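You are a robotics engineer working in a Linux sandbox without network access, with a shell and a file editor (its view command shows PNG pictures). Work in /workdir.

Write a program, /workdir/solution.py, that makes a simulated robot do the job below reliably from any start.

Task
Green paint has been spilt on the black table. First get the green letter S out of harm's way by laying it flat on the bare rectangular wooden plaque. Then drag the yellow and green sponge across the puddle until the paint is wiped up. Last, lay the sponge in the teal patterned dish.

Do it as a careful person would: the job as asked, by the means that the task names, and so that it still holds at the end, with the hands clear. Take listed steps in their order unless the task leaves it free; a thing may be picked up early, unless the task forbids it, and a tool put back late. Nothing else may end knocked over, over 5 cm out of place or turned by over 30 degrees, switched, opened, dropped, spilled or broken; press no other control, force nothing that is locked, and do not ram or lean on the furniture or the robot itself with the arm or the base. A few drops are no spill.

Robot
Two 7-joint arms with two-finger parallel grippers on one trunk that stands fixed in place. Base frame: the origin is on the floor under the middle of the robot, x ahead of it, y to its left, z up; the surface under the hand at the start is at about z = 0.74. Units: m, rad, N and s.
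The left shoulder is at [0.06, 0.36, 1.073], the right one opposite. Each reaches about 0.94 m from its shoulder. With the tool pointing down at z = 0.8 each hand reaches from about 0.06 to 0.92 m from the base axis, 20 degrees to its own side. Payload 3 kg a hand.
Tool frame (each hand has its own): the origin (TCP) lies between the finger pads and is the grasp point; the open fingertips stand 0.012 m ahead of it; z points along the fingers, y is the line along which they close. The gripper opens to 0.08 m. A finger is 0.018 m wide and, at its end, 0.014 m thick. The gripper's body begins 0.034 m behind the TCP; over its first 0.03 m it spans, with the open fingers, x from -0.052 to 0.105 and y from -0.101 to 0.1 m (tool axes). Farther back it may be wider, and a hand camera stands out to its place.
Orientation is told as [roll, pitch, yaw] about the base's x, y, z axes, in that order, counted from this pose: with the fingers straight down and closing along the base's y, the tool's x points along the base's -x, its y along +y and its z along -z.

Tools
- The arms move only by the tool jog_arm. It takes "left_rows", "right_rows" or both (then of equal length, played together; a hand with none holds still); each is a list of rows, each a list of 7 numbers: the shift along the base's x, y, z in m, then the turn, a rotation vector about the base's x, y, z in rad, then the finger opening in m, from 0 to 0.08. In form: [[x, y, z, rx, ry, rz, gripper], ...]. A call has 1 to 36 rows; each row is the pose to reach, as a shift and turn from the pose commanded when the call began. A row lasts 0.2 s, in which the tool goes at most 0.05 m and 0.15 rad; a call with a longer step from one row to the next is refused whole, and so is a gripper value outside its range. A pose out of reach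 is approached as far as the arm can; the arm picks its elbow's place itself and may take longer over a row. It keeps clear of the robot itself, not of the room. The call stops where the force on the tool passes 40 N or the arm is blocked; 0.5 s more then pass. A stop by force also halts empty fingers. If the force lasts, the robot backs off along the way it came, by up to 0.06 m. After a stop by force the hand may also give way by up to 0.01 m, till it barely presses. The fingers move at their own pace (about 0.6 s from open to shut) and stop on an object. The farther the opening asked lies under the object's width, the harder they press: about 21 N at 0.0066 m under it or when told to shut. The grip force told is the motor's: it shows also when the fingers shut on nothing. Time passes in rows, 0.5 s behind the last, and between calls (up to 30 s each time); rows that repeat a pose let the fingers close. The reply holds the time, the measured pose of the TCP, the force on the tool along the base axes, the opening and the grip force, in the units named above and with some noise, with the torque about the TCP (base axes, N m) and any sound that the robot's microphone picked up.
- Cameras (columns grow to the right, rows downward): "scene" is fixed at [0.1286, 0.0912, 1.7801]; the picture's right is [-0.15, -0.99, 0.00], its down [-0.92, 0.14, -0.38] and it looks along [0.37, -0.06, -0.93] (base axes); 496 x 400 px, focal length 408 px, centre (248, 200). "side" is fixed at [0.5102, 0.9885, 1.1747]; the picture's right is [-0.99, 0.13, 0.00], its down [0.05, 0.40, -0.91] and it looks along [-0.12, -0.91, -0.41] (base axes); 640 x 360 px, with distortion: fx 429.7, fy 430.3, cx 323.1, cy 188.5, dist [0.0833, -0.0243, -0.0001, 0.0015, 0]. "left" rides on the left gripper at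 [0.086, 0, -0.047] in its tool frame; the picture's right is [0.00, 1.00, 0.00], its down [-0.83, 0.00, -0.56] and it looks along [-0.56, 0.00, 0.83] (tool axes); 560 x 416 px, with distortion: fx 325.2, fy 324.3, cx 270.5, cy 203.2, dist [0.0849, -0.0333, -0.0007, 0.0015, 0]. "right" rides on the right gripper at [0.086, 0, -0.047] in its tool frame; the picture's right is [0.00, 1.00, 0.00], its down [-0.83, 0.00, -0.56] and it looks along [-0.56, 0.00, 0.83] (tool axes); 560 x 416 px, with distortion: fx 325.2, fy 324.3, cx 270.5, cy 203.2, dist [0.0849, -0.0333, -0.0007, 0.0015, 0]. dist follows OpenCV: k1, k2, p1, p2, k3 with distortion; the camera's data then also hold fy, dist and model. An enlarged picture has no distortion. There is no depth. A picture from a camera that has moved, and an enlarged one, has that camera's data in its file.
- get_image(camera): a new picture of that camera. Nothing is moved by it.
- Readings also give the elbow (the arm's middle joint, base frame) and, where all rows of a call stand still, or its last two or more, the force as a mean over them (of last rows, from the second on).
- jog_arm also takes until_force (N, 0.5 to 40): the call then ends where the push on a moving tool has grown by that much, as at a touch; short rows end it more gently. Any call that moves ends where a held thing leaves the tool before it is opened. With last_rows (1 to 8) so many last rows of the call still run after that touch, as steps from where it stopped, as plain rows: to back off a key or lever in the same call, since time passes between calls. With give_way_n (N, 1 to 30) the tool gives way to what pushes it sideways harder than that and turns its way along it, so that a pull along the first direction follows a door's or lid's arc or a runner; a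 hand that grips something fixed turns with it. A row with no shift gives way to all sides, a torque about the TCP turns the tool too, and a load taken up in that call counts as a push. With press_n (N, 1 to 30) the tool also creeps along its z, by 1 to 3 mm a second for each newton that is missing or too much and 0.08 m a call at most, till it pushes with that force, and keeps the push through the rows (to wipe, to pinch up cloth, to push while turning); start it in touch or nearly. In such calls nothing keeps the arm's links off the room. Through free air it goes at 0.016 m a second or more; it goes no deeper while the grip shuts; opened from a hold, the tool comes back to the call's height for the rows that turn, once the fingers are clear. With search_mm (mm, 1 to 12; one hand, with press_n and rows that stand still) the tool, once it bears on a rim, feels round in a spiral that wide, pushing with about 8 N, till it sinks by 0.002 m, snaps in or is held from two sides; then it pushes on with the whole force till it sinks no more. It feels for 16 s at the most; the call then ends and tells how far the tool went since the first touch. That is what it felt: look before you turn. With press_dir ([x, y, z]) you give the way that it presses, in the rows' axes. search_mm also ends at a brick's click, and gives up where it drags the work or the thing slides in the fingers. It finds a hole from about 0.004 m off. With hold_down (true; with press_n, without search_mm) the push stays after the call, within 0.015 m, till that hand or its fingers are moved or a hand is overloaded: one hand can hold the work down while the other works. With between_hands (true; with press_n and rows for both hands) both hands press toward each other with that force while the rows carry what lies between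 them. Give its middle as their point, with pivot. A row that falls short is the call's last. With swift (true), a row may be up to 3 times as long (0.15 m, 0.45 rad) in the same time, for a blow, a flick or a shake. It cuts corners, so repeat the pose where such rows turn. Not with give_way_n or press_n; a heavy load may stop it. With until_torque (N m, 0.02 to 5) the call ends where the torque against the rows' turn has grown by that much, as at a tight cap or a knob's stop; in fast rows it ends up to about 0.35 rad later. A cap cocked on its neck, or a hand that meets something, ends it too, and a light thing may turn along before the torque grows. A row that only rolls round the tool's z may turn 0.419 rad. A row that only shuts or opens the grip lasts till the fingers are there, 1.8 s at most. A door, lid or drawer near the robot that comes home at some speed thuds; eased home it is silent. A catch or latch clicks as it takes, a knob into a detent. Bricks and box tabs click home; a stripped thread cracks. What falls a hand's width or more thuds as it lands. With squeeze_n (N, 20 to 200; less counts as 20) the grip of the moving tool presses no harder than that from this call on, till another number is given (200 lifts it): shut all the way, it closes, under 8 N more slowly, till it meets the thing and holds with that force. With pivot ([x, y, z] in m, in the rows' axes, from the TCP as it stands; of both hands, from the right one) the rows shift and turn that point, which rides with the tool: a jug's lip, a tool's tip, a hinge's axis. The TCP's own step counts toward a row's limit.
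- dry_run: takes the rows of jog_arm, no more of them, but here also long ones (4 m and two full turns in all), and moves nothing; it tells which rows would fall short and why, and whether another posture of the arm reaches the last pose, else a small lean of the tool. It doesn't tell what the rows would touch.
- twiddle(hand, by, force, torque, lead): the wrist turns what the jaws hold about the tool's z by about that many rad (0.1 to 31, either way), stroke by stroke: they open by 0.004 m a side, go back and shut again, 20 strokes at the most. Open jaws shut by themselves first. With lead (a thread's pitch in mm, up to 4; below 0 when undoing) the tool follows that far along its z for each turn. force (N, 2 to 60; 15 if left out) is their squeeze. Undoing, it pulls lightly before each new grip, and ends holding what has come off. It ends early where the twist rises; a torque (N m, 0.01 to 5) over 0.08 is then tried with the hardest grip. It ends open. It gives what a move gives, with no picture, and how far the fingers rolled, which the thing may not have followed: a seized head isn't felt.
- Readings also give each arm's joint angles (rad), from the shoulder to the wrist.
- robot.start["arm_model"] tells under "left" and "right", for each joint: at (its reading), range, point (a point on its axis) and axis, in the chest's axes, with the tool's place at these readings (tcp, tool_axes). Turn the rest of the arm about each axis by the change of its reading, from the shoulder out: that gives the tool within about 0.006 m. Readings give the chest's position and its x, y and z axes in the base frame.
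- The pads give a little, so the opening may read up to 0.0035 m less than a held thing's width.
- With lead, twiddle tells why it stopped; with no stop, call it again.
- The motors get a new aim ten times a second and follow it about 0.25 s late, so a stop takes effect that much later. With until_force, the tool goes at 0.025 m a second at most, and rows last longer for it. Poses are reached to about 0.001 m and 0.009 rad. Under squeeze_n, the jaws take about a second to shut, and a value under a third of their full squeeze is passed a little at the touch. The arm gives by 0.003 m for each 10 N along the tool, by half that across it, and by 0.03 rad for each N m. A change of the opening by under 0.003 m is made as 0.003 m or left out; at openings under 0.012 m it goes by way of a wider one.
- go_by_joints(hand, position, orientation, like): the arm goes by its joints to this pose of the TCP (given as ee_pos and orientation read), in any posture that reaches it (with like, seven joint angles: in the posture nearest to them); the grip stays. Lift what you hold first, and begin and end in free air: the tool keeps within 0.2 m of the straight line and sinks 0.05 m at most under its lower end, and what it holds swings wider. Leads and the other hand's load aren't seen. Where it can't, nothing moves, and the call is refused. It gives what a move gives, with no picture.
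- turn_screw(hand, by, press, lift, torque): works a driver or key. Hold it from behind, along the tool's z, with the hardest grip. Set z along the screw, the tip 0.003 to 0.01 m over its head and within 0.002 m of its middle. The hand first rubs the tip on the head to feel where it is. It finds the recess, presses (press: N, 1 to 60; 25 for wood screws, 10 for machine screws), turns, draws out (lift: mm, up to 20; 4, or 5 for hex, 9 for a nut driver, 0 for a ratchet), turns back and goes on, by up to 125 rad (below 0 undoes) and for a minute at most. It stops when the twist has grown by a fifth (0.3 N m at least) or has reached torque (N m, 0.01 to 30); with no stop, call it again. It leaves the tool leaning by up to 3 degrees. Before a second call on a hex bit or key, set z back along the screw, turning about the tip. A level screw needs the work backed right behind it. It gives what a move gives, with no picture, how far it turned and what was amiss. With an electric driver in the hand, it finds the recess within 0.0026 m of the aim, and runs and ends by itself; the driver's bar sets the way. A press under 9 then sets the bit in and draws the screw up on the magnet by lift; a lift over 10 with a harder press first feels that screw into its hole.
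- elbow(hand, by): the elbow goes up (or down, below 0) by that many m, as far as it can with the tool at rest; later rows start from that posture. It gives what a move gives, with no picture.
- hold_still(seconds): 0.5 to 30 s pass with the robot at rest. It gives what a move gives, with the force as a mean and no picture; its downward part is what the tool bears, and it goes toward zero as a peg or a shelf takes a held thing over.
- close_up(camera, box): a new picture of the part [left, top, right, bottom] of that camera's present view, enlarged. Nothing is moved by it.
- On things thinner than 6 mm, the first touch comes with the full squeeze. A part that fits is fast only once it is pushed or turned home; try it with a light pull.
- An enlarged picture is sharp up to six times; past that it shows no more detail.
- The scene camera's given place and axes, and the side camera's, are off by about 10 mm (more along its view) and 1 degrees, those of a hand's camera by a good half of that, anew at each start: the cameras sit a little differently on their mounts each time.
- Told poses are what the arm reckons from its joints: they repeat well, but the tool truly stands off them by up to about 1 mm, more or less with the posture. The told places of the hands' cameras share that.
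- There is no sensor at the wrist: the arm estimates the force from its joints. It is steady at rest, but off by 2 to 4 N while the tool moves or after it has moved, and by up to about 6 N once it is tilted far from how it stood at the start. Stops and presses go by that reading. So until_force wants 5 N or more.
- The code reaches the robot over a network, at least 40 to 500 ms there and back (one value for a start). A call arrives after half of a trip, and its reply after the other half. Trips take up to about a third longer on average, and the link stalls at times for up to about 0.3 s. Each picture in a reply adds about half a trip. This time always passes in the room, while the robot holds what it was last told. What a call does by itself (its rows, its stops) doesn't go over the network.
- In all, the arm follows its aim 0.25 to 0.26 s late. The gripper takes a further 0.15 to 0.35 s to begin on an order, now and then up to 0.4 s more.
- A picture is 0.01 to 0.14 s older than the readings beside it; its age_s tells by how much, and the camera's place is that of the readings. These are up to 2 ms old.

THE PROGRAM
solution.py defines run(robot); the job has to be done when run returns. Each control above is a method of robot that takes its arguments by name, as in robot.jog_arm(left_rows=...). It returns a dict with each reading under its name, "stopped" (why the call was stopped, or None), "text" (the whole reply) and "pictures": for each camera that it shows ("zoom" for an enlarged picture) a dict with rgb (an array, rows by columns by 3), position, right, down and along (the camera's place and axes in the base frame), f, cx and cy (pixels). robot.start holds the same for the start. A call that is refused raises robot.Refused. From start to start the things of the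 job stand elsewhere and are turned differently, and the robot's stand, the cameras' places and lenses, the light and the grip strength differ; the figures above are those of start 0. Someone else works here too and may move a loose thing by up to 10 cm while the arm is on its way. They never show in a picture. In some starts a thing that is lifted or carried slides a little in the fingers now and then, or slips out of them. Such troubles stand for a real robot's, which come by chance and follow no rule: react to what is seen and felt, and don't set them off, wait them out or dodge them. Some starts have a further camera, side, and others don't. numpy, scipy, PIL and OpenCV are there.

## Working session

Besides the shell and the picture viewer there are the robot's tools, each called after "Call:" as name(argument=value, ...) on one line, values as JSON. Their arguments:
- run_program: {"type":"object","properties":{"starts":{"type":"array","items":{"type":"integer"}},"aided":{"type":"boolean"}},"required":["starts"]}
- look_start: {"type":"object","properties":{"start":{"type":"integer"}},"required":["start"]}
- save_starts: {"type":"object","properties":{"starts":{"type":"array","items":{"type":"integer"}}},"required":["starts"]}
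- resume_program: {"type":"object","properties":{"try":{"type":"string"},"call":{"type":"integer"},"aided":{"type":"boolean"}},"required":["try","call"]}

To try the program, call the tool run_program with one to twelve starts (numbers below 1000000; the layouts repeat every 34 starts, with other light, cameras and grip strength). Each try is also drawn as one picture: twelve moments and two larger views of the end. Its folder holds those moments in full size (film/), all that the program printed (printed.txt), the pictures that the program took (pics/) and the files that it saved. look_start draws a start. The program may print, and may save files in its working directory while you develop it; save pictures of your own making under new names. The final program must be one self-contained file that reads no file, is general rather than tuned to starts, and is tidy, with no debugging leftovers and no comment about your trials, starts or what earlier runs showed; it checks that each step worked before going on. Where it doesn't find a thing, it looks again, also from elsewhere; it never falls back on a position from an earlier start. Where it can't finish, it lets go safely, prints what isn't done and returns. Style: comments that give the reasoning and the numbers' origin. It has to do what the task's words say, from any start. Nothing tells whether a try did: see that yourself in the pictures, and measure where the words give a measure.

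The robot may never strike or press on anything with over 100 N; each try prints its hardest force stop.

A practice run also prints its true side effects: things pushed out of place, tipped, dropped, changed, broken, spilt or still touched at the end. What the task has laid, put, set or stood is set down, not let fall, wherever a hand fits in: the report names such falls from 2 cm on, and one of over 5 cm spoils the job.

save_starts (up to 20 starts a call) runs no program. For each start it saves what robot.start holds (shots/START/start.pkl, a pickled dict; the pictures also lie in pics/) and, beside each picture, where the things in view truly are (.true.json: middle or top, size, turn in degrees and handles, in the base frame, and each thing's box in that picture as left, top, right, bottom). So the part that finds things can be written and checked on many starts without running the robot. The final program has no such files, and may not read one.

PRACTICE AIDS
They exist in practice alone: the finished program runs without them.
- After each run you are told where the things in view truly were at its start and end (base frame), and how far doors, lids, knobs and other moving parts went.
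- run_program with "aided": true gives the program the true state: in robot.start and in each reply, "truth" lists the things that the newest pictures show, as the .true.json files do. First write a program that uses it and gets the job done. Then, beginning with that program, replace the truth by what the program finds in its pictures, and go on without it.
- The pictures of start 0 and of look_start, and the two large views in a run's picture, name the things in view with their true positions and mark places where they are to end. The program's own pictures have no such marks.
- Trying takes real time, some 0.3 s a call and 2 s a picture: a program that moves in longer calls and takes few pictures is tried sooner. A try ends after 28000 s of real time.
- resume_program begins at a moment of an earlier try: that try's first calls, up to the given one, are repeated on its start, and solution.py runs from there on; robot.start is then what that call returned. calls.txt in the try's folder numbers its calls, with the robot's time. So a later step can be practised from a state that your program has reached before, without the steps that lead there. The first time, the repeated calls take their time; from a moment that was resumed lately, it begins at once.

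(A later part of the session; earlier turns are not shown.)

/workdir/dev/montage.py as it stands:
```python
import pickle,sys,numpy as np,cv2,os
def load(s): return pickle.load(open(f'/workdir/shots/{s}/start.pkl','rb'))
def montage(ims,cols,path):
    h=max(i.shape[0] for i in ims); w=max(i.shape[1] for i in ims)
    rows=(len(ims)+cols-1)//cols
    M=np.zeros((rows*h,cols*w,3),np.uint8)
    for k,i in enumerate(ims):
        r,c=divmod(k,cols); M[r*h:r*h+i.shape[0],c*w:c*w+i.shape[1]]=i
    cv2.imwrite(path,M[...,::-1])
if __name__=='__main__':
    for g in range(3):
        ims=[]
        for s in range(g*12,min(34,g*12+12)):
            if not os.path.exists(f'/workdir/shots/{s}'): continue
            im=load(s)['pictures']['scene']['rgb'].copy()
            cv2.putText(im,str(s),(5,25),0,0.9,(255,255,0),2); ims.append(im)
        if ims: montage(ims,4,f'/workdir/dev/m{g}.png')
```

```bash
cd /workdir; ls -R runs/003_start0 | head -80; cat runs/003_start0/calls.txt | cut -c1-200; python3 - <<'E'
import pickle,sys
sys.path.insert(0,'dev')
from montage import *
import glob
L=pickle.load(open(glob.glob('runs/003_start0/**/log.pkl',recursive=True)[0],'rb'))
ims=[]
for r in L:
    for c,p in r['pictures'].items():
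        print(c,p['rgb'].shape,{k:v for k,v in p.items() if k!='rgb'}, r['text'][:200], r.get('taken'))
        ims.append(p['rgb'])
montage(ims[:6],3,'dev/a.png');montage(ims[6:],3,'dev/b.png')
E
```

```text
runs/003_start0:
calls.txt
film
film.png
log.pkl
pics
printed.txt
solution.py

runs/003_start0/film:
00_0s.png
01_3s.png
02_3s.png
03_8s.png
04_8s.png
05_14s.png
06_14s.png
07_20s.png
08_20s.png
09_27s.png
10_27s.png
11_31s.png

runs/003_start0/pics:
000_left.json
000_left.png
000_right.json
000_right.png
000_scene.json
000_scene.png
000_side.json
000_side.png
002_scene.json
002_scene.png
003_zoom.json
003_zoom.png
005_left.json
005_left.png
008_left.json
008_left.png
010_left.json
010_left.png
011_zoom.json
011_zoom.png
014_left.json
014_left.png
016_left.json
016_left.png
019_left.json
019_left.png
021_left.json
021_left.png
024_right.json
024_right.png
026_right.json
026_right.png
1 3.0 s jog_arm
2 3.1 s get_image
3 3.3 s close_up
4 6.8 s jog_arm
5 7.0 s get_image
6 8.5 s jog_arm
7 8.6 s get_image
8 10.4 s jog_arm
9 10.5 s get_image
10 10.7 s close_up
11 13.6 s jog_arm
12 13.7 s get_image
13 17.6 s jog_arm
14 17.7 s get_image
15 20.0 s jog_arm
16 20.2 s get_image
17 22.9 s jog_arm
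18 23.0 s get_image
19 27.5 s jog_arm
20 27.6 s get_image
21 30.5 s jog_arm
22 30.6 s get_image
scene (400, 496, 3) {'position': array([0.1286, 0.0912, 1.7801]), 'right': array([-0.1549, -0.9879,  0.    ]), 'down': array([-0.915 ,  0.1435, -0.3771]), 'along': array([ 0.3725, -0.0584, -0.9262]), 'f': 407.6, 'cx': 248.0, 'cy': 200.0, 'age_s': 0.129} taken 
zoom (400, 496, 3) {'position': array([0.1286, 0.0912, 1.7801]), 'right': array([-0.1549, -0.9879,  0.    ]), 'down': array([-0.915 ,  0.1435, -0.3771]), 'along': array([ 0.3725, -0.0584, -0.9262]), 'f': 1087.1, 'cx': 296.0, 'cy': 213.3, 'age_s': 0.118} 2.67 times; it has an f, cx and cy of its own None
left (416, 560, 3) {'position': array([0.5148, 0.073 , 1.0462]), 'right': array([-4.e-04,  1.e+00,  1.e-03]), 'down': array([ 8.264e-01, -3.000e-04,  5.631e-01]), 'along': array([ 0.5631,  0.0011, -0.8264]), 'f': 325.2, 'cx': 270.5, 'cy': 203.2, 'fy': 324.3, 'dist': array([ 0.0849, -0.0333, -0.0007,  0.0015,  0.    ]), 'model': 'radial', 'age_s': 0.115} taken 
left (416, 560, 3) {'position': array([0.5941, 0.0742, 0.9467]), 'right': array([ 8.e-04,  1.e+00, -2.e-04]), 'down': array([ 8.267e-01, -5.000e-04,  5.628e-01]), 'along': array([ 5.628e-01, -6.000e-04, -8.267e-01]), 'f': 325.2, 'cx': 270.5, 'cy': 203.2, 'fy': 324.3, 'dist': array([ 0.0849, -0.0333, -0.0007,  0.0015,  0.    ]), 'model': 'radial', 'age_s': 0.124} taken 
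left (416, 560, 3) {'position': array([0.6594, 0.0747, 0.9934]), 'right': array([-0.0068,  1.    , -0.0024]), 'down': array([0.9874, 0.0072, 0.1582]), 'along': array([ 0.1582, -0.0012, -0.9874]), 'f': 325.2, 'cx': 270.5, 'cy': 203.2, 'fy': 324.3, 'dist': array([ 0.0849, -0.0333, -0.0007,  0.0015,  0.    ]), 'model': 'radial', 'age_s': 0.104} taken 
zoom (414, 560, 3) {'position': array([0.6593, 0.0746, 0.9935]), 'right': array([-0.0066,  1.    , -0.002 ]), 'down': array([0.9875, 0.0069, 0.158 ]), 'along': array([ 1.580e-01, -9.000e-04, -9.875e-01]), 'f': 487.7, 'cx': 266.6, 'cy': 269.0, 'age_s': 0.103} 1.50 times; it has an f, cx and cy of its own None
left (416, 560, 3) {'position': array([0.6334, 0.1458, 0.947 ]), 'right': array([0.8437, 0.5368, 0.0052]), 'down': array([ 0.4407, -0.6982,  0.5642]), 'along': array([ 0.3065, -0.4737, -0.8256]), 'f': 325.2, 'cx': 270.5, 'cy': 203.2, 'fy': 324.3, 'dist': array([ 0.0849, -0.0333, -0.0007,  0.0015,  0.    ]), 'model': 'radial', 'age_s': 0.125} taken 
left (416, 560, 3) {'position': array([0.6339, 0.0016, 0.9469]), 'right': array([-0.8419,  0.5395, -0.008 ]), 'down': array([0.4428, 0.6992, 0.5613]), 'along': array([ 0.3085,  0.469 , -0.8276]), 'f': 325.2, 'cx': 270.5, 'cy': 203.2, 'fy': 324.3, 'dist': array([ 0.0849, -0.0333, -0.0007,  0.0015,  0.    ]), 'model': 'radial', 'age_s': 0.122} taken 
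left (416, 560, 3) {'position': array([0.4337, 0.0801, 0.9458]), 'right': array([5.e-04, 1.e+00, 3.e-03]), 'down': array([ 0.8228, -0.0021,  0.5684]), 'along': array([ 0.5684,  0.0022, -0.8228]), 'f': 325.2, 'cx': 270.5, 'cy': 203.2, 'fy': 324.3, 'dist': array([ 0.0849, -0.0333, -0.0007,  0.0015,  0.    ]), 'model': 'radial', 'age_s': 0.117} taken 
left (416, 560, 3) {'position': array([0.3638, 0.4493, 0.9673]), 'right': array([-0.0064,  1.    , -0.0016]), 'down': array([0.8268, 0.0062, 0.5625]), 'along': array([ 0.5625,  0.0023, -0.8269]), 'f': 325.2, 'cx': 270.5, 'cy': 203.2, 'fy': 324.3, 'dist': array([ 0.0849, -0.0333, -0.0007,  0.0015,  0.    ]), 'model': 'radial', 'age_s': 0.12} taken 
right (416, 560, 3) {'position': array([ 0.3449, -0.0313,  0.9465]), 'right': array([-0.0018,  1.    , -0.001 ]), 'down': array([0.8259, 0.0022, 0.5637]), 'along': array([ 5.637e-01,  2.000e-04, -8.259e-01]), 'f': 325.2, 'cx': 270.5, 'cy': 203.2, 'fy': 324.3, 'dist': array([ 0.0849, -0.0333, -0.0007,  0.0015,  0.    ]), 'model': 'radial', 'age_s': 0.14} taken 
right (416, 560, 3) {'position': array([ 0.3738, -0.2776,  0.9668]), 'right': array([ 0.003 ,  1.    , -0.0044]), 'down': array([0.8261, 0.    , 0.5635]), 'along': array([ 0.5635, -0.0053, -0.8261]), 'f': 325.2, 'cx': 270.5, 'cy': 203.2, 'fy': 324.3, 'dist': array([ 0.0849, -0.0333, -0.0007,  0.0015,  0.    ]), 'model': 'radial', 'age_s': 0.125} taken 
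```

View /workdir/dev/a.png

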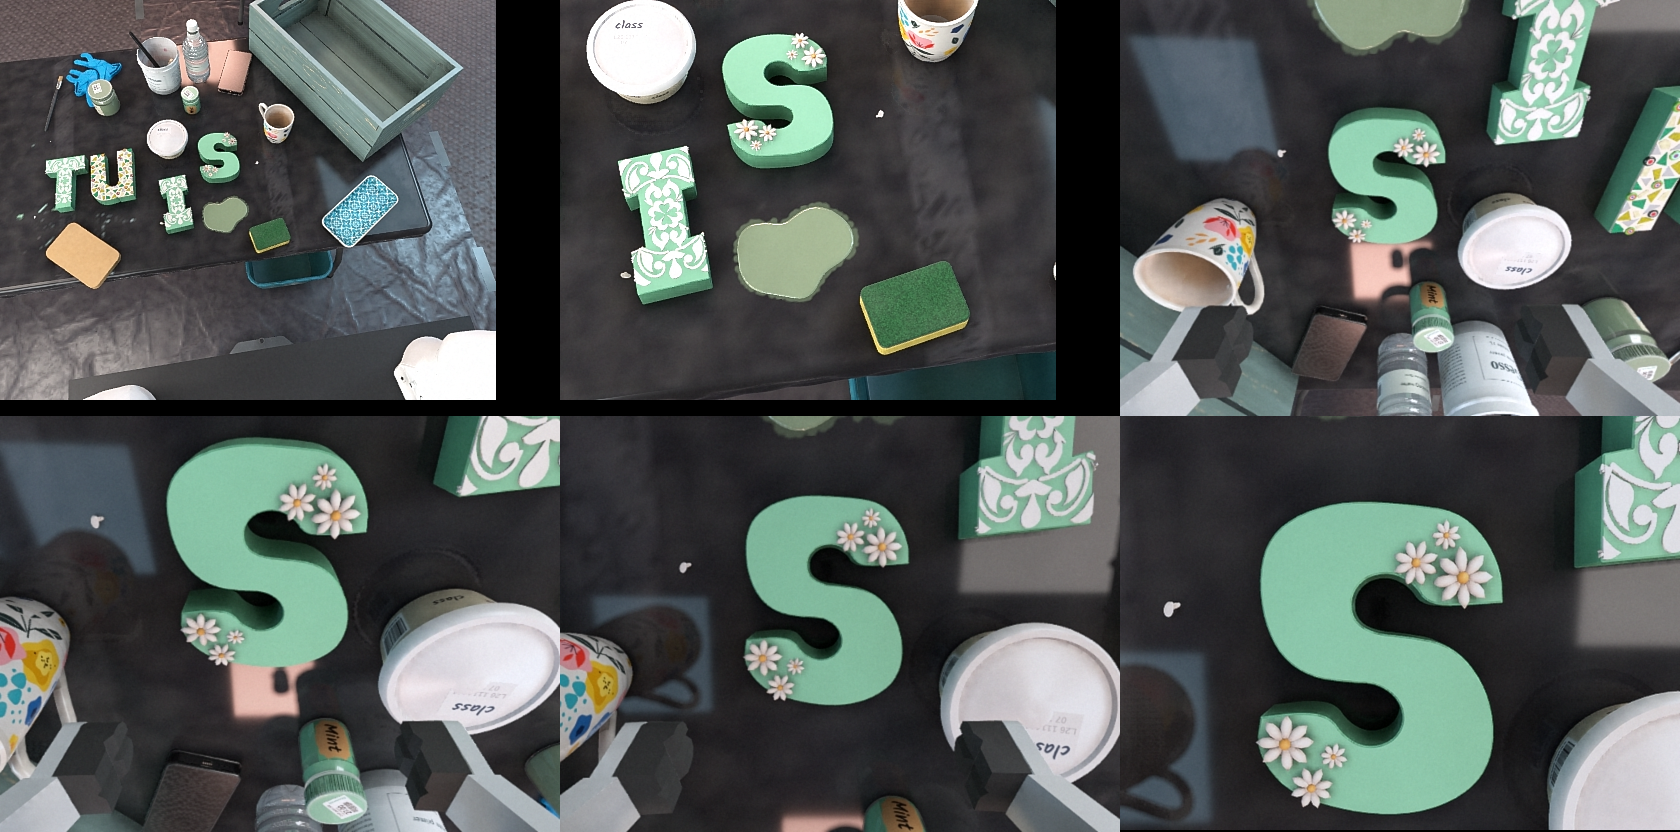

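View /workdir/dev/b.png

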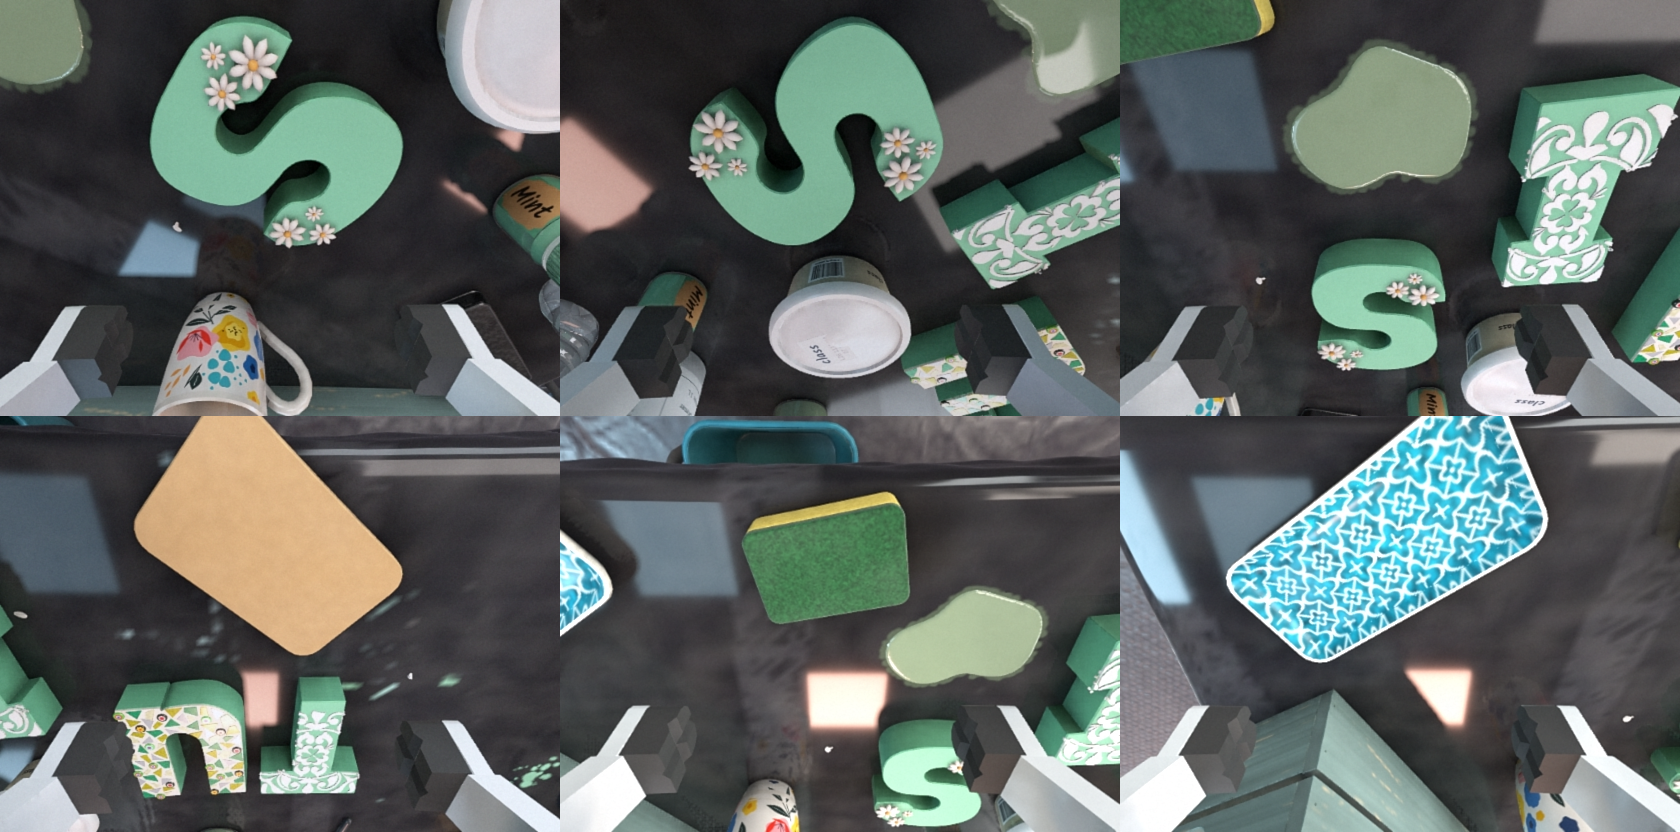

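```bash
cd /workdir; cat > dev/geo.py <<'E'
import numpy as np,cv2
def project(p,P):
    P=np.asarray(P,float); d=P-p['position']
    x=d@p['right']; y=d@p['down']; z=d@p['along']; z=np.where(z>1e-3,z,np.nan)
    x=x/z;y=y/z
    if 'dist' in p:
        k1,k2,p1,p2,k3=p['dist']; r2=x*x+y*y; r2=np.where(r2<1.5,r2,np.nan); k=1+k1*r2+k2*r2**2+k3*r2**3
        x,y=x*k+2*p1*x*y+p2*(r2+2*x*x),y*k+p1*(r2+2*y*y)+2*p2*x*y
    return np.stack([p['f']*x+p['cx'],p.get('fy',p['f'])*y+p['cy']],-1)
def top(p,c,half,z,res):
    n=int(2*half/res); a=(np.arange(n)-(n-1)/2)*res
    X,Y=np.meshgrid(c[0]-a,c[1]-a,indexing='ij')
    uv=np.nan_to_num(project(p,np.stack([X,Y,np.full_like(X,z)],-1)),nan=-9).astype(np.float32)
    return cv2.remap(p['rgb'],uv[...,0],uv[...,1],cv2.INTER_CUBIC)
E
python3 - <<'E'
import pickle,sys
sys.path.insert(0,'dev')
from montage import *
from geo import *
L=pickle.load(open('runs/003_start0/log.pkl','rb'))
P=[list(r['pictures'].values())[0] for r in L]
ims=[]
for i in [1,2,3,5,6,7]:
    im=top(P[i],[.688,.074],.1,.771,.0004).copy()
    for k in range(0,500,25):
        for j in range(0,500,25): cv2.circle(im,(k,j),1,(255,0,0),-1)
    cv2.circle(im,(250,250),3,(0,0,255),-1)
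    ims.append(im)
montage(ims,3,'dev/a.png')
E
```

```text
(no output)
```

View /workdir/dev/a.png

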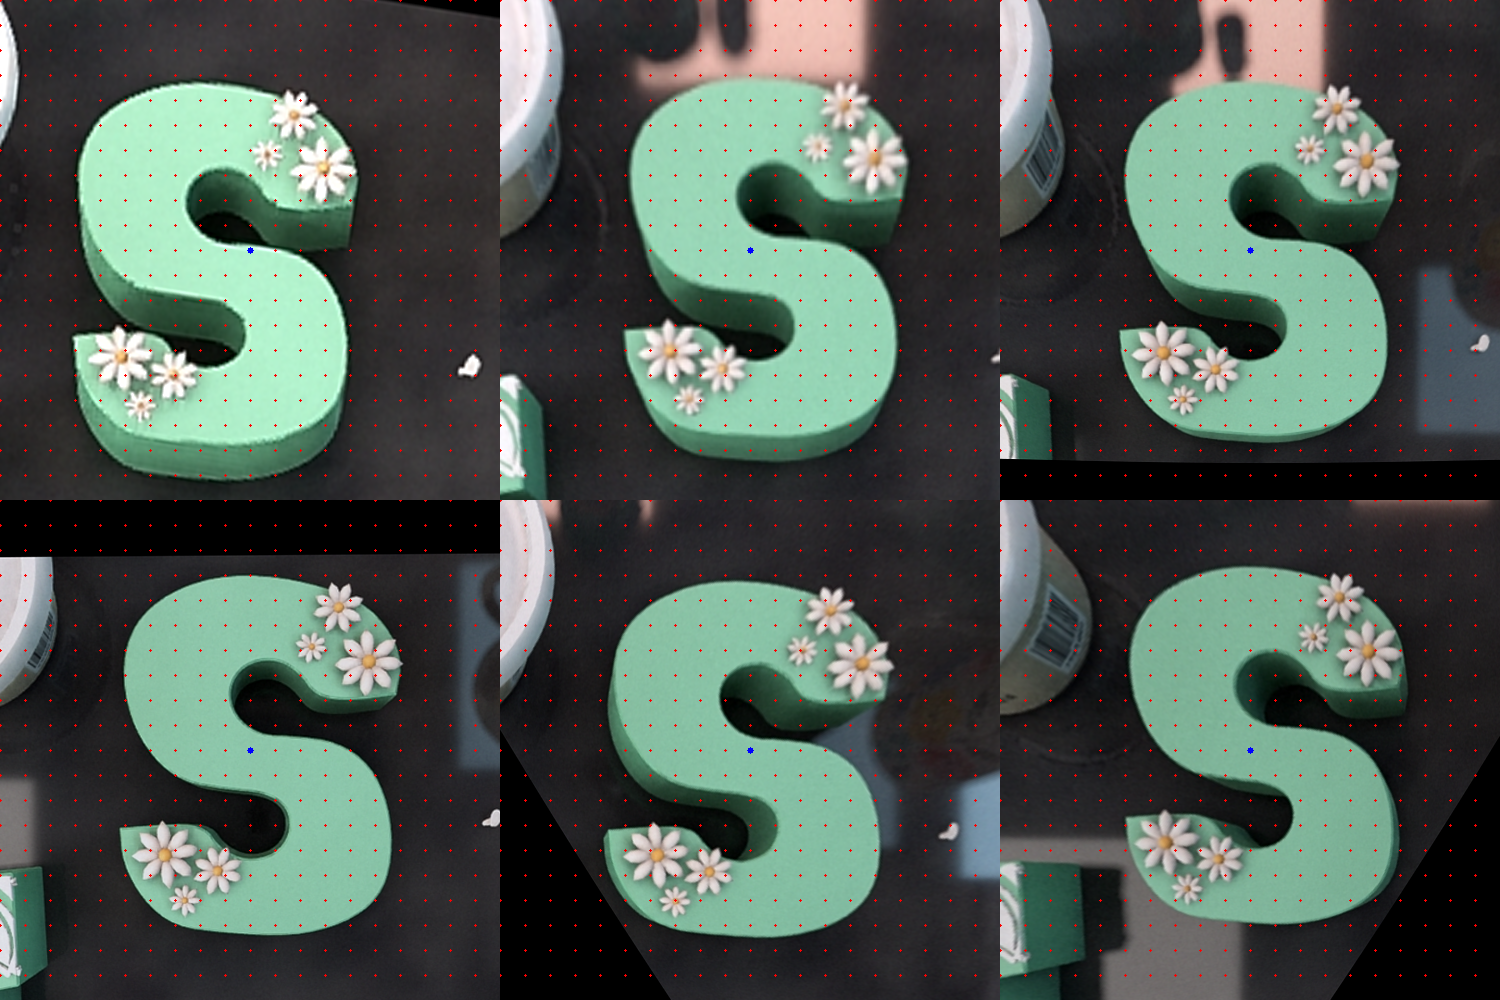

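```bash
cd /workdir; cat > solution.py <<'E'
import numpy as np, pickle, time
from scipy.spatial.transform import Rotation as Rot
class B:
    def __init__(s,robot):
        s.r=robot; s.last=robot.start; s.grip={'left':.08,'right':.08}; s.log=[]
        s.cmd={h:s.pose(h) for h in s.grip}
    def pose(s,h):
        return np.array(s.last[h+'_ee_pos']),Rot.from_euler('xyz',s.last[h+'_orientation'])
    def go(s,h,p,yaw,step=.04,hold=0,tag='',**kw):
        p0,r0=s.cmd[h]; r1=Rot.from_euler('z',yaw); d=np.array(p)-p0; rv=(r1*r0.inv()).as_rotvec()
        n=int(max(np.linalg.norm(d)/step,np.linalg.norm(rv)/.13))+1
        rows=[[*map(float,d*k/n),*map(float,rv*k/n),s.grip[h]] for k in range(1,n+1)]
        rows+=[rows[-1]]*hold
        s.last=r=s.r.jog_arm(**{h+'_rows':rows},**kw)
        s.cmd[h]=s.pose(h) if r['stopped'] or 'press_n' in kw else (np.array(p,float),r1)
        print(tag,r['t'],h,np.round(p,4),r[h+'_ee_pos'],r[h+'_orientation'],'F',r[h+'_wrist_force'],r[h+'_ft_torque'],r[h+'_gripper_width'],r[h+'_gripper_force'],r['stopped'],[k for k in r if k not in s.r.start])
    def pic(s,c):
        r=s.r.get_image(camera=c); r['state']=s.last; s.log.append(r); return r
def run(robot):
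    b=B(robot)
    b.go('left',[.45,.6,1.05],0); b.go('right',[.45,-.6,1.05],0)
    T={t['name']:t for t in b.pic('scene')['truth'] if 'centre' in t}
    S=T['daisy letter']; a=np.radians(S['yaw']+90)
    c=np.array(S['centre'][:2])-.003*np.array([np.cos(a),np.sin(a)]); yaw=a+np.radians(-97)
    b.grip['left']=.037
    b.go('left',[*c,.95],yaw); b.pic('left')
    b.go('left',[*c,.85],yaw); b.pic('left')
    b.go('left',[*c,.795],yaw); b.pic('left')
    b.go('left',[*c,.762],yaw,step=.005,until_force=8,tag='down'); b.pic('left'); b.pic('side')
    b.grip['left']=0
    b.go('left',[*c,.762],yaw,hold=4,tag='shut'); b.pic('left')
    b.go('left',[*c,.83],yaw,step=.015,hold=3,tag='lift'); b.pic('left')
    P=T['bare plaque']; pa=np.radians(P['yaw']); pa=(pa-a+np.pi/2)%np.pi-np.pi/2+a
    d=np.array(P['centre'][:2])-.003*np.array([np.cos(pa),np.sin(pa)]); yaw=pa+np.radians(-97)
    b.go('left',[*d,.83],yaw,step=.03); b.pic('left')
    b.go('left',[*d,.79],yaw,step=.02); b.pic('left')
    b.go('left',[*d,.772],yaw,step=.003,until_force=6,tag='set'); b.pic('left')
    b.grip['left']=.035
    b.go('left',b.cmd['left'][0],yaw,hold=4,tag='open'); b.pic('left')
    b.go('left',[*d,.92],yaw,step=.02); b.pic('left')
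    b.go('left',[.45,.6,1.05],0)
    T={t['name']:t for t in b.pic('scene')['truth'] if 'centre' in t}
    C=np.array(T['sponge']['corners'])[:,:2]; e=max([C[1]-C[0],C[2]-C[1]],key=np.linalg.norm)
    yaw=(np.arctan2(e[1],e[0])+np.pi/4)%np.pi-np.pi/4; c=C.mean(0)
    b.go('right',[*c,.95],yaw); b.pic('right')
    b.go('right',[*c,.80],yaw); b.pic('right')
    b.go('right',[*c,.764],yaw,step=.005,until_force=8); b.pic('right')
    b.grip['right']=0
    b.go('right',[*c,.764],yaw,hold=4,tag='shut'); b.pic('right'); b.pic('side')
    b.go('right',[*c,.83],yaw,step=.015,hold=3,tag='lift'); b.pic('right')
    b.go('right',[.53,.0,.83],0); b.pic('right')
    b.go('right',[.53,.0,.775],0)
    b.go('right',[.53,.0,.75],0,step=.003,until_force=6,tag='touch'); b.pic('right'); b.pic('side')
    p=b.cmd['right'][0].copy()
    b.go('right',p+[0,.11,0],0,step=.01,press_n=6,tag='wipe'); b.pic('right'); b.pic('side')
    b.go('right',[.53,.11,.85],0,step=.02)
    b.go('right',[.53,.0,.95],0); b.pic('right')
    b.go('right',[.45,-.3,1.0],0); b.pic('scene')
    b.log.append(robot.close_up(camera='scene',box=[170,170,280,260]))
    pickle.dump(b.log,open('log.pkl','wb'))
E
cat > dev/showlog.py <<'E'
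import pickle,sys,glob
sys.path.insert(0,'/workdir/dev')
from montage import *
d=sys.argv[1]; a=int(sys.argv[2]) if len(sys.argv)>2 else 0; b=int(sys.argv[3]) if len(sys.argv)>3 else 999
fs=[f for f in sorted(glob.glob(d+'/pics/*.png')) if a<=int(f.split('/')[-1][:3])<=b]
if len(sys.argv)>4: fs=[f for f in fs if any(k in f for k in sys.argv[4].split(','))]
ims=[]
for f in fs:
    im=cv2.imread(f)[...,::-1].copy(); im=cv2.resize(im,None,fx=440/im.shape[1],fy=440/im.shape[1],interpolation=cv2.INTER_AREA)
    cv2.putText(im,f.split('/')[-1][:-4],(5,20),0,0.6,(255,255,0),2); ims.append(im)
print(len(ims)); montage(ims[:16],4,'/workdir/dev/a.png')
if len(ims)>16: montage(ims[16:32],4,'/workdir/dev/b.png')
E
```

```text
(no output)
```

Call:
run_program(starts=[0], aided=true)

```text
start 0: the program ran to its end; ended at 65 s after 54 calls; force stops 0; side effects: sponge is still touched; sponge was laid on the spill, not wiped over it; picture: runs/004_start0/film.png
truly, at the start (base frame, m): daisy letter middle [0.688, 0.074, 0.758], turned -90.0 degrees; bare plaque middle [0.458, 0.456, 0.749], turned 49.0 degrees; sponge middle [0.438, -0.03, 0.756]; patterned dish top [0.472, -0.286, 0.745], turned -56.0 degrees; flowered mug middle [0.761, -0.095, 0.791], turned -154.0 degrees; mosaic letter middle [0.668, 0.372, 0.755], turned -90.0 degrees; filler crumb middle [0.519, 0.252, 0.741], turned -90.0 degrees; stencilled serif letter middle [0.563, 0.206, 0.755], turned -90.0 degrees; filler crumb middle [0.662, -0.032, 0.741], turned -39.0 degrees; stencilled tee letter middle [0.665, 0.499, 0.755], turned -90.0 degrees; tub lid middle [0.754, 0.21, 0.789], turned -144.0 degrees; patterned dish middle [0.472, -0.286, 0.75], turned -56.0 degrees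; filler tub middle [0.754, 0.21, 0.765], turned -144.0 degrees; painted crate middle [0.93, -0.339, 0.829], turned -150.0 degrees; filler crumb middle [0.586, 0.589, 0.741], turned 14.0 degrees; jar lid middle [0.917, 0.384, 0.819], turned -155.0 degrees
truly, at the end (base frame, m): daisy letter middle [0.457, 0.457, 0.776], turned -31.0 degrees; bare plaque middle [0.458, 0.456, 0.749], turned 49.0 degrees; sponge middle [0.449, -0.3, 0.985]; patterned dish top [0.472, -0.286, 0.745], turned -56.0 degrees; patterned dish middle [0.472, -0.286, 0.75], turned -56.0 degrees; filler crumb middle [0.586, 0.589, 0.741], turned 14.0 degrees; stencilled tee letter middle [0.665, 0.499, 0.755], turned -90.0 degrees; flowered mug middle [0.761, -0.095, 0.791], turned -154.0 degrees; filler crumb middle [0.662, -0.032, 0.741], turned -39.0 degrees; mosaic letter middle [0.668, 0.372, 0.755], turned -90.0 degrees
truly, parts that move: phone cover turns from 0 (shut) to 175 (open) degrees: -0 at the start, -0 to -0 on the way, -0 at the end
3   0.95 ] [0.4381, -0.0301, 0.9497] [0.004, 0.002, 1.763] F [-1.3, -0.1, 0.3] [0.07, -0.19, -0.08] 0.0802 0.2 None ["right joints allow a turn about the tool's z of"]
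 39.6 right [ 0.438 -0.03   0.8  ] [0.438, -0.0299, 0.8002] [0.002, 0.0, 1.763] F [1.5, 1.2, 0.8] [-0.11, 0.1, -0.05] 0.0802 0.0 None ["right joints allow a turn about the tool's z of"]
 42.1 right [ 0.438 -0.03   0.764] [0.4386, -0.0301, 0.7645] [0.002, 0.0, 1.763] F [2.1, 0.4, 1.1] [0.1, 0.17, 0.1] 0.0802 0.0 None ["right joints allow a turn about the tool's z of"]
shut 45.7 right [ 0.438 -0.03   0.764] [0.4385, -0.0298, 0.7659] [-0.002, 0.0, 1.763] F [2.6, 1.1, 3.9] [0.02, 0.37, 0.0] 0.0232 19.7 None ['left_mean force', 'right_mean force', "right joints allow a turn about the tool's z of"]
lift 48.4 right [ 0.438 -0.03   0.83 ] [0.4384, -0.0296, 0.8301] [-0.002, 0.0, 1.763] F [-1.0, 0.8, -0.2] [-0.06, -0.06, -0.18] 0.0224 18.9 None ['left_mean force', 'right_mean force', "right joints allow a turn about the tool's z of"]
 52.0 right [0.53 0.   0.83] [0.5301, 0.0002, 0.8304] [0.0, 0.002, 0.004] F [0.3, -0.2, 1.0] [0.02, -0.06, -0.11] 0.0224 19.0 None ["right joints allow a turn about the tool's z of"]
 53.2 right [0.53  0.    0.775] [0.5308, -0.0003, 0.7748] [0.0, 0.002, 0.005] F [-0.8, 0.9, 1.9] [-0.21, -0.15, 0.01] 0.0224 18.8 None ["right joints allow a turn about the tool's z of"]
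touch 55.2 right [0.53 0.   0.75] [0.5306, 0.0005, 0.7662] [0.0, 0.0, 0.005] F [0.2, -0.7, 3.1] [-0.06, -0.04, -0.16] 0.0228 19.4 stopped in row 7 (right hand): the force on the tool changed by as much as was asked; the commanded pose now lies on the row's line, as far along as the tool got ["right joints allow a turn about the tool's z of", 'stopped in row 7 (right hand)']
wipe 58.7 right [0.5306 0.1105 0.7662] [0.5312, 0.1096, 0.7622] [-0.004, 0.0, -0.004] F [0.2, -4.2, 7.1] [0.09, -0.1, -0.07] 0.0232 19.9 None ["right joints allow a turn about the tool's z of"]
 60.7 right [0.53 0.11 0.85] [0.5282, 0.1101, 0.8477] [-0.002, 0.001, -0.004] F [0.5, -0.1, -0.1] [0.06, 0.13, 0.03] 0.0224 18.3 None ["right joints allow a turn about the tool's z of"]
 62.1 right [0.53 0.   0.95] [0.5287, 0.0009, 0.9474] [0.005, 0.0, -0.002] F [1.5, 0.2, 1.0] [-0.09, 0.07, 0.13] 0.0224 18.7 None ["right joints allow a turn about the tool's z of"]
 64.6 right [ 0.45 -0.3   1.  ] [0.4488, -0.2993, 0.9981] [0.005, 0.0, -0.002] F [1.1, 1.6, 2.8] [-0.09, 0.15, -0.09] 0.0224 18.8 None ["right joints allow a turn about the tool's z of"]
```

```bash
cd /workdir; head -16 runs/004_start0/printed.txt | cut -c1-260; python3 dev/showlog.py runs/004_start0 1
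```

```text
 2.2 left [0.45 0.6  1.05] [0.4496, 0.6008, 1.0507] [-0.002, -0.002, -0.002] F [1.1, -0.3, 0.2] [0.17, 0.13, -0.08] 0.0802 0.2 None ["left joints allow a turn about the tool's z of"]
 5.2 right [ 0.45 -0.6   1.05] [0.4501, -0.5998, 1.0507] [0.002, -0.002, 0.004] F [1.1, -0.2, -1.0] [0.02, 0.08, -0.22] 0.0802 0.1 None ["right joints allow a turn about the tool's z of"]
 9.1 left [0.685 0.074 0.95 ] [0.6849, 0.0741, 0.9503] [-0.005, 0.0, -1.696] F [1.0, 0.3, 1.6] [-0.16, 0.07, 0.15] 0.0369 0.2 None ["left joints allow a turn about the tool's z of"]
 10.7 left [0.685 0.074 0.85 ] [0.6845, 0.0739, 0.8496] [0.002, 0.0, -1.695] F [-0.2, 1.1, 1.8] [-0.18, 0.1, 0.02] 0.0369 0.0 None ["left joints allow a turn about the tool's z of"]
 12.1 left [0.685 0.074 0.795] [0.6851, 0.0746, 0.7953] [0.002, 0.0, -1.695] F [-0.6, 1.9, -0.2] [-0.31, 0.07, 0.09] 0.0369 0.1 None ["left joints allow a turn about the tool's z of"]
down 14.3 left [0.685 0.074 0.762] [0.6852, 0.0739, 0.763] [0.0, 0.0, -1.695] F [2.2, 0.6, 4.2] [-0.05, 0.11, 0.05] 0.0369 0.2 None ["left joints allow a turn about the tool's z of"]
shut 16.7 left [0.685 0.074 0.762] [0.6851, 0.0745, 0.7617] [0.0, 0.0, -1.693] F [0.5, 0.1, 1.6] [-0.05, -0.24, -0.06] 0.0274 21.0 None ['left_mean force', 'right_mean force', "left joints allow a turn about the tool's z of"]
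lift 19.2 left [0.685 0.074 0.83 ] [0.685, 0.0739, 0.8297] [0.0, 0.0, -1.693] F [0.4, 0.5, -0.7] [-0.04, 0.05, 0.2] 0.0274 21.5 None ['left_mean force', 'right_mean force', "left joints allow a turn about the tool's z of"]
 23.0 left [0.456  0.4537 0.83  ] [0.4553, 0.4537, 0.8305] [-0.004, 0.0, -0.836] F [0.4, -1.5, -0.6] [0.13, -0.08, 0.17] 0.0274 20.7 None ["left joints allow a turn about the tool's z of"]
 24.3 left [0.456  0.4537 0.79  ] [0.4562, 0.4546, 0.7901] [-0.004, 0.0, -0.836] F [0.9, 0.9, -1.2] [-0.16, 0.14, 0.17] 0.0274 20.8 None ["left joints allow a turn about the tool's z of"]
set 26.2 left [0.456  0.4537 0.772 ] [0.4562, 0.4537, 0.7802] [-0.003, 0.0, -0.838] F [0.4, 2.6, -0.6] [-0.23, 0.21, 0.14] 0.0274 21.3 stopped in row 6 (left hand): the force on the tool changed by as much as was asked; the commanded pose now lies on the row's
open 28.1 left [0.4562 0.4537 0.7802] [0.4563, 0.4537, 0.7803] [-0.003, 0.0, -0.838] F [0.8, 2.3, 1.6] [-0.23, 0.22, 0.08] 0.0353 0.0 None ['left_mean force', 'right_mean force', "left joints allow a turn about the tool's z of"]
 30.3 left [0.456  0.4537 0.92  ] [0.4555, 0.4544, 0.9203] [0.009, -0.002, -0.836] F [0.9, 1.3, 1.3] [-0.15, 0.19, 0.08] 0.0353 0.0 None ["left joints allow a turn about the tool's z of"]
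 32.7 left [0.45 0.6  1.05] [0.45, 0.6003, 1.0501] [0.005, 0.002, 0.005] F [1.2, 1.4, 0.1] [-0.12, 0.13, 0.02] 0.0353 0.1 None ["left joints allow a turn about the tool's z of"]
 37.2 right [ 0.438 -0.03   0.95 ] [0.4381, -0.0301, 0.9497] [0.004, 0.002, 1.763] F [-1.3, -0.1, 0.3] [0.07, -0.19, -0.08] 0.0802 0.2 None ["right joints allow a turn about the tool's z of"]
 39.6 right [ 0.438 -0.03   0.8  ] [0.438, -0.0299, 0.8002] [0.002, 0.0, 1.763] F [1.5, 1.2, 0.8] [-0.11, 0.1, -0.05] 0.0802 0.0 None ["right joints allow a turn about the tool's z of"]
28
```

View /workdir/dev/a.png

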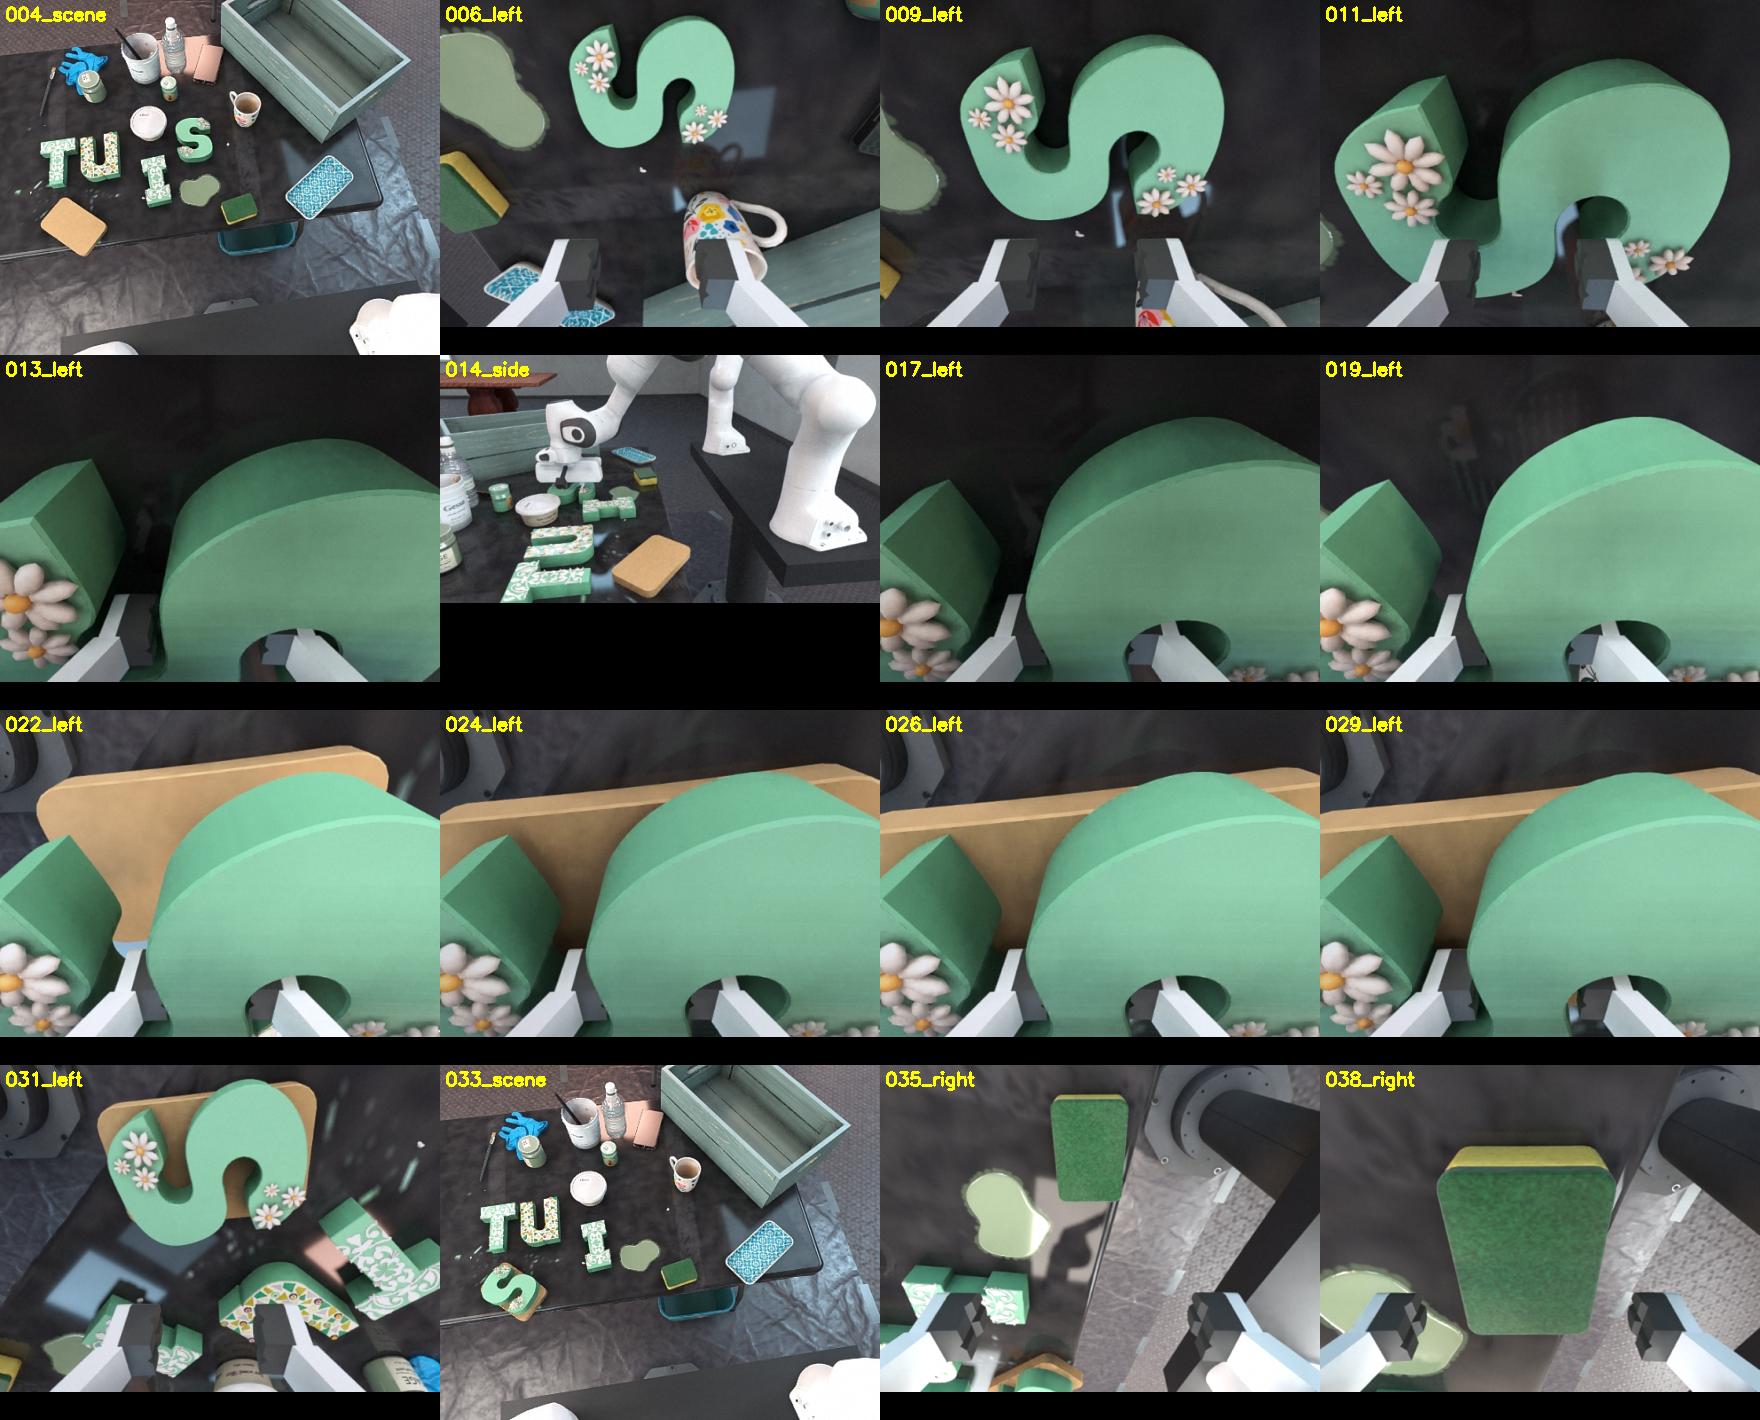

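View /workdir/dev/b.png

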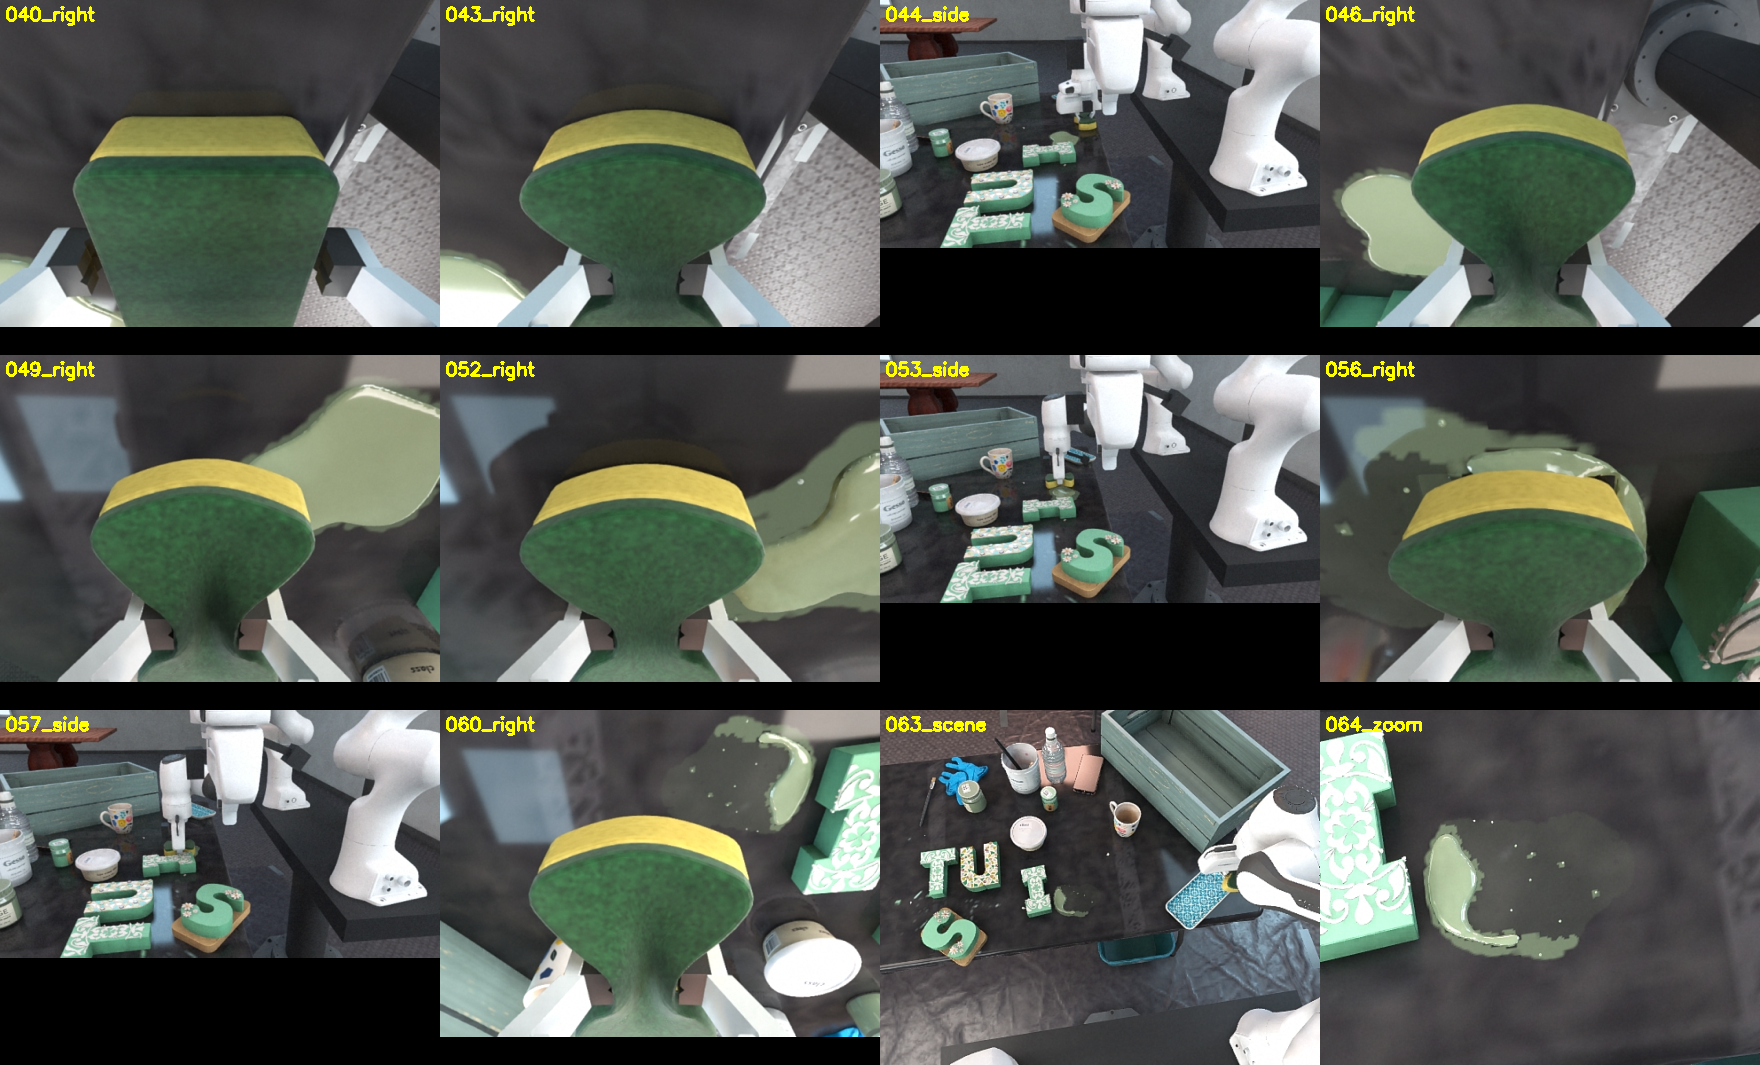

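```bash
cd /workdir; sed -n 24,34p runs/004_start0/calls.txt; python3 - <<'E'
s=open('solution.py').read()
s=s[:s.index('def run(robot)')]
open('dev/base.py','w').write(s)
s+='''
def run(robot):
    b=B(robot)
    T={t['name']:t for t in b.pic('scene')['truth'] if 'centre' in t}
    C=np.array(T['sponge']['corners'])[:,:2]; e=max([C[1]-C[0],C[2]-C[1]],key=np.linalg.norm)
    yaw=(np.arctan2(e[1],e[0])+np.pi/4)%np.pi-np.pi/4; c=C.mean(0)
    b.go('right',[*c,.95],yaw)
    b.go('right',[*c,.80],yaw)
    b.go('right',[*c,.762],yaw,step=.005,until_force=8)
    for g in (.055,.05,.045,.04):
        b.grip['right']=g
        b.go('right',[*c,.762],yaw,hold=3,tag='shut')
    b.pic('right')
    b.go('right',[*c,.80],yaw,step=.015,hold=3,tag='lift')
    def look():
        b.go('right',[*b.cmd['right'][0][:2],.80],0,step=.015,hold=3)
        b.go('right',[.56,.06,.92],0,hold=3); b.pic('right')
    for k,x in enumerate([.52,.52,.49,.55,.52,.49,.55,.52]):
        b.go('right',[x,.115,.80],0)
        b.go('right',[x,.115,.772],0)
        b.go('right',[x,.115,.75],0,step=.003,until_force=6,tag='touch')
        p=b.cmd['right'][0].copy()
        b.go('right',p+[0,-.13,0],0,step=.006,press_n=6,tag='wipe'); b.pic('right')
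        look()
    b.go('right',[.45,-.3,1.0],0); b.pic('scene')
    b.log.append(robot.close_up(camera='scene',box=[170,170,280,260]))
'''
open('solution.py','w').write(s)
E
```

```text
24 28.2 s get_image
25 30.3 s jog_arm
26 30.6 s get_image
27 32.7 s jog_arm
28 32.8 s get_image
29 37.2 s jog_arm
30 37.4 s get_image
31 39.6 s jog_arm
32 39.8 s get_image
33 42.1 s jog_arm
34 42.2 s get_image
```

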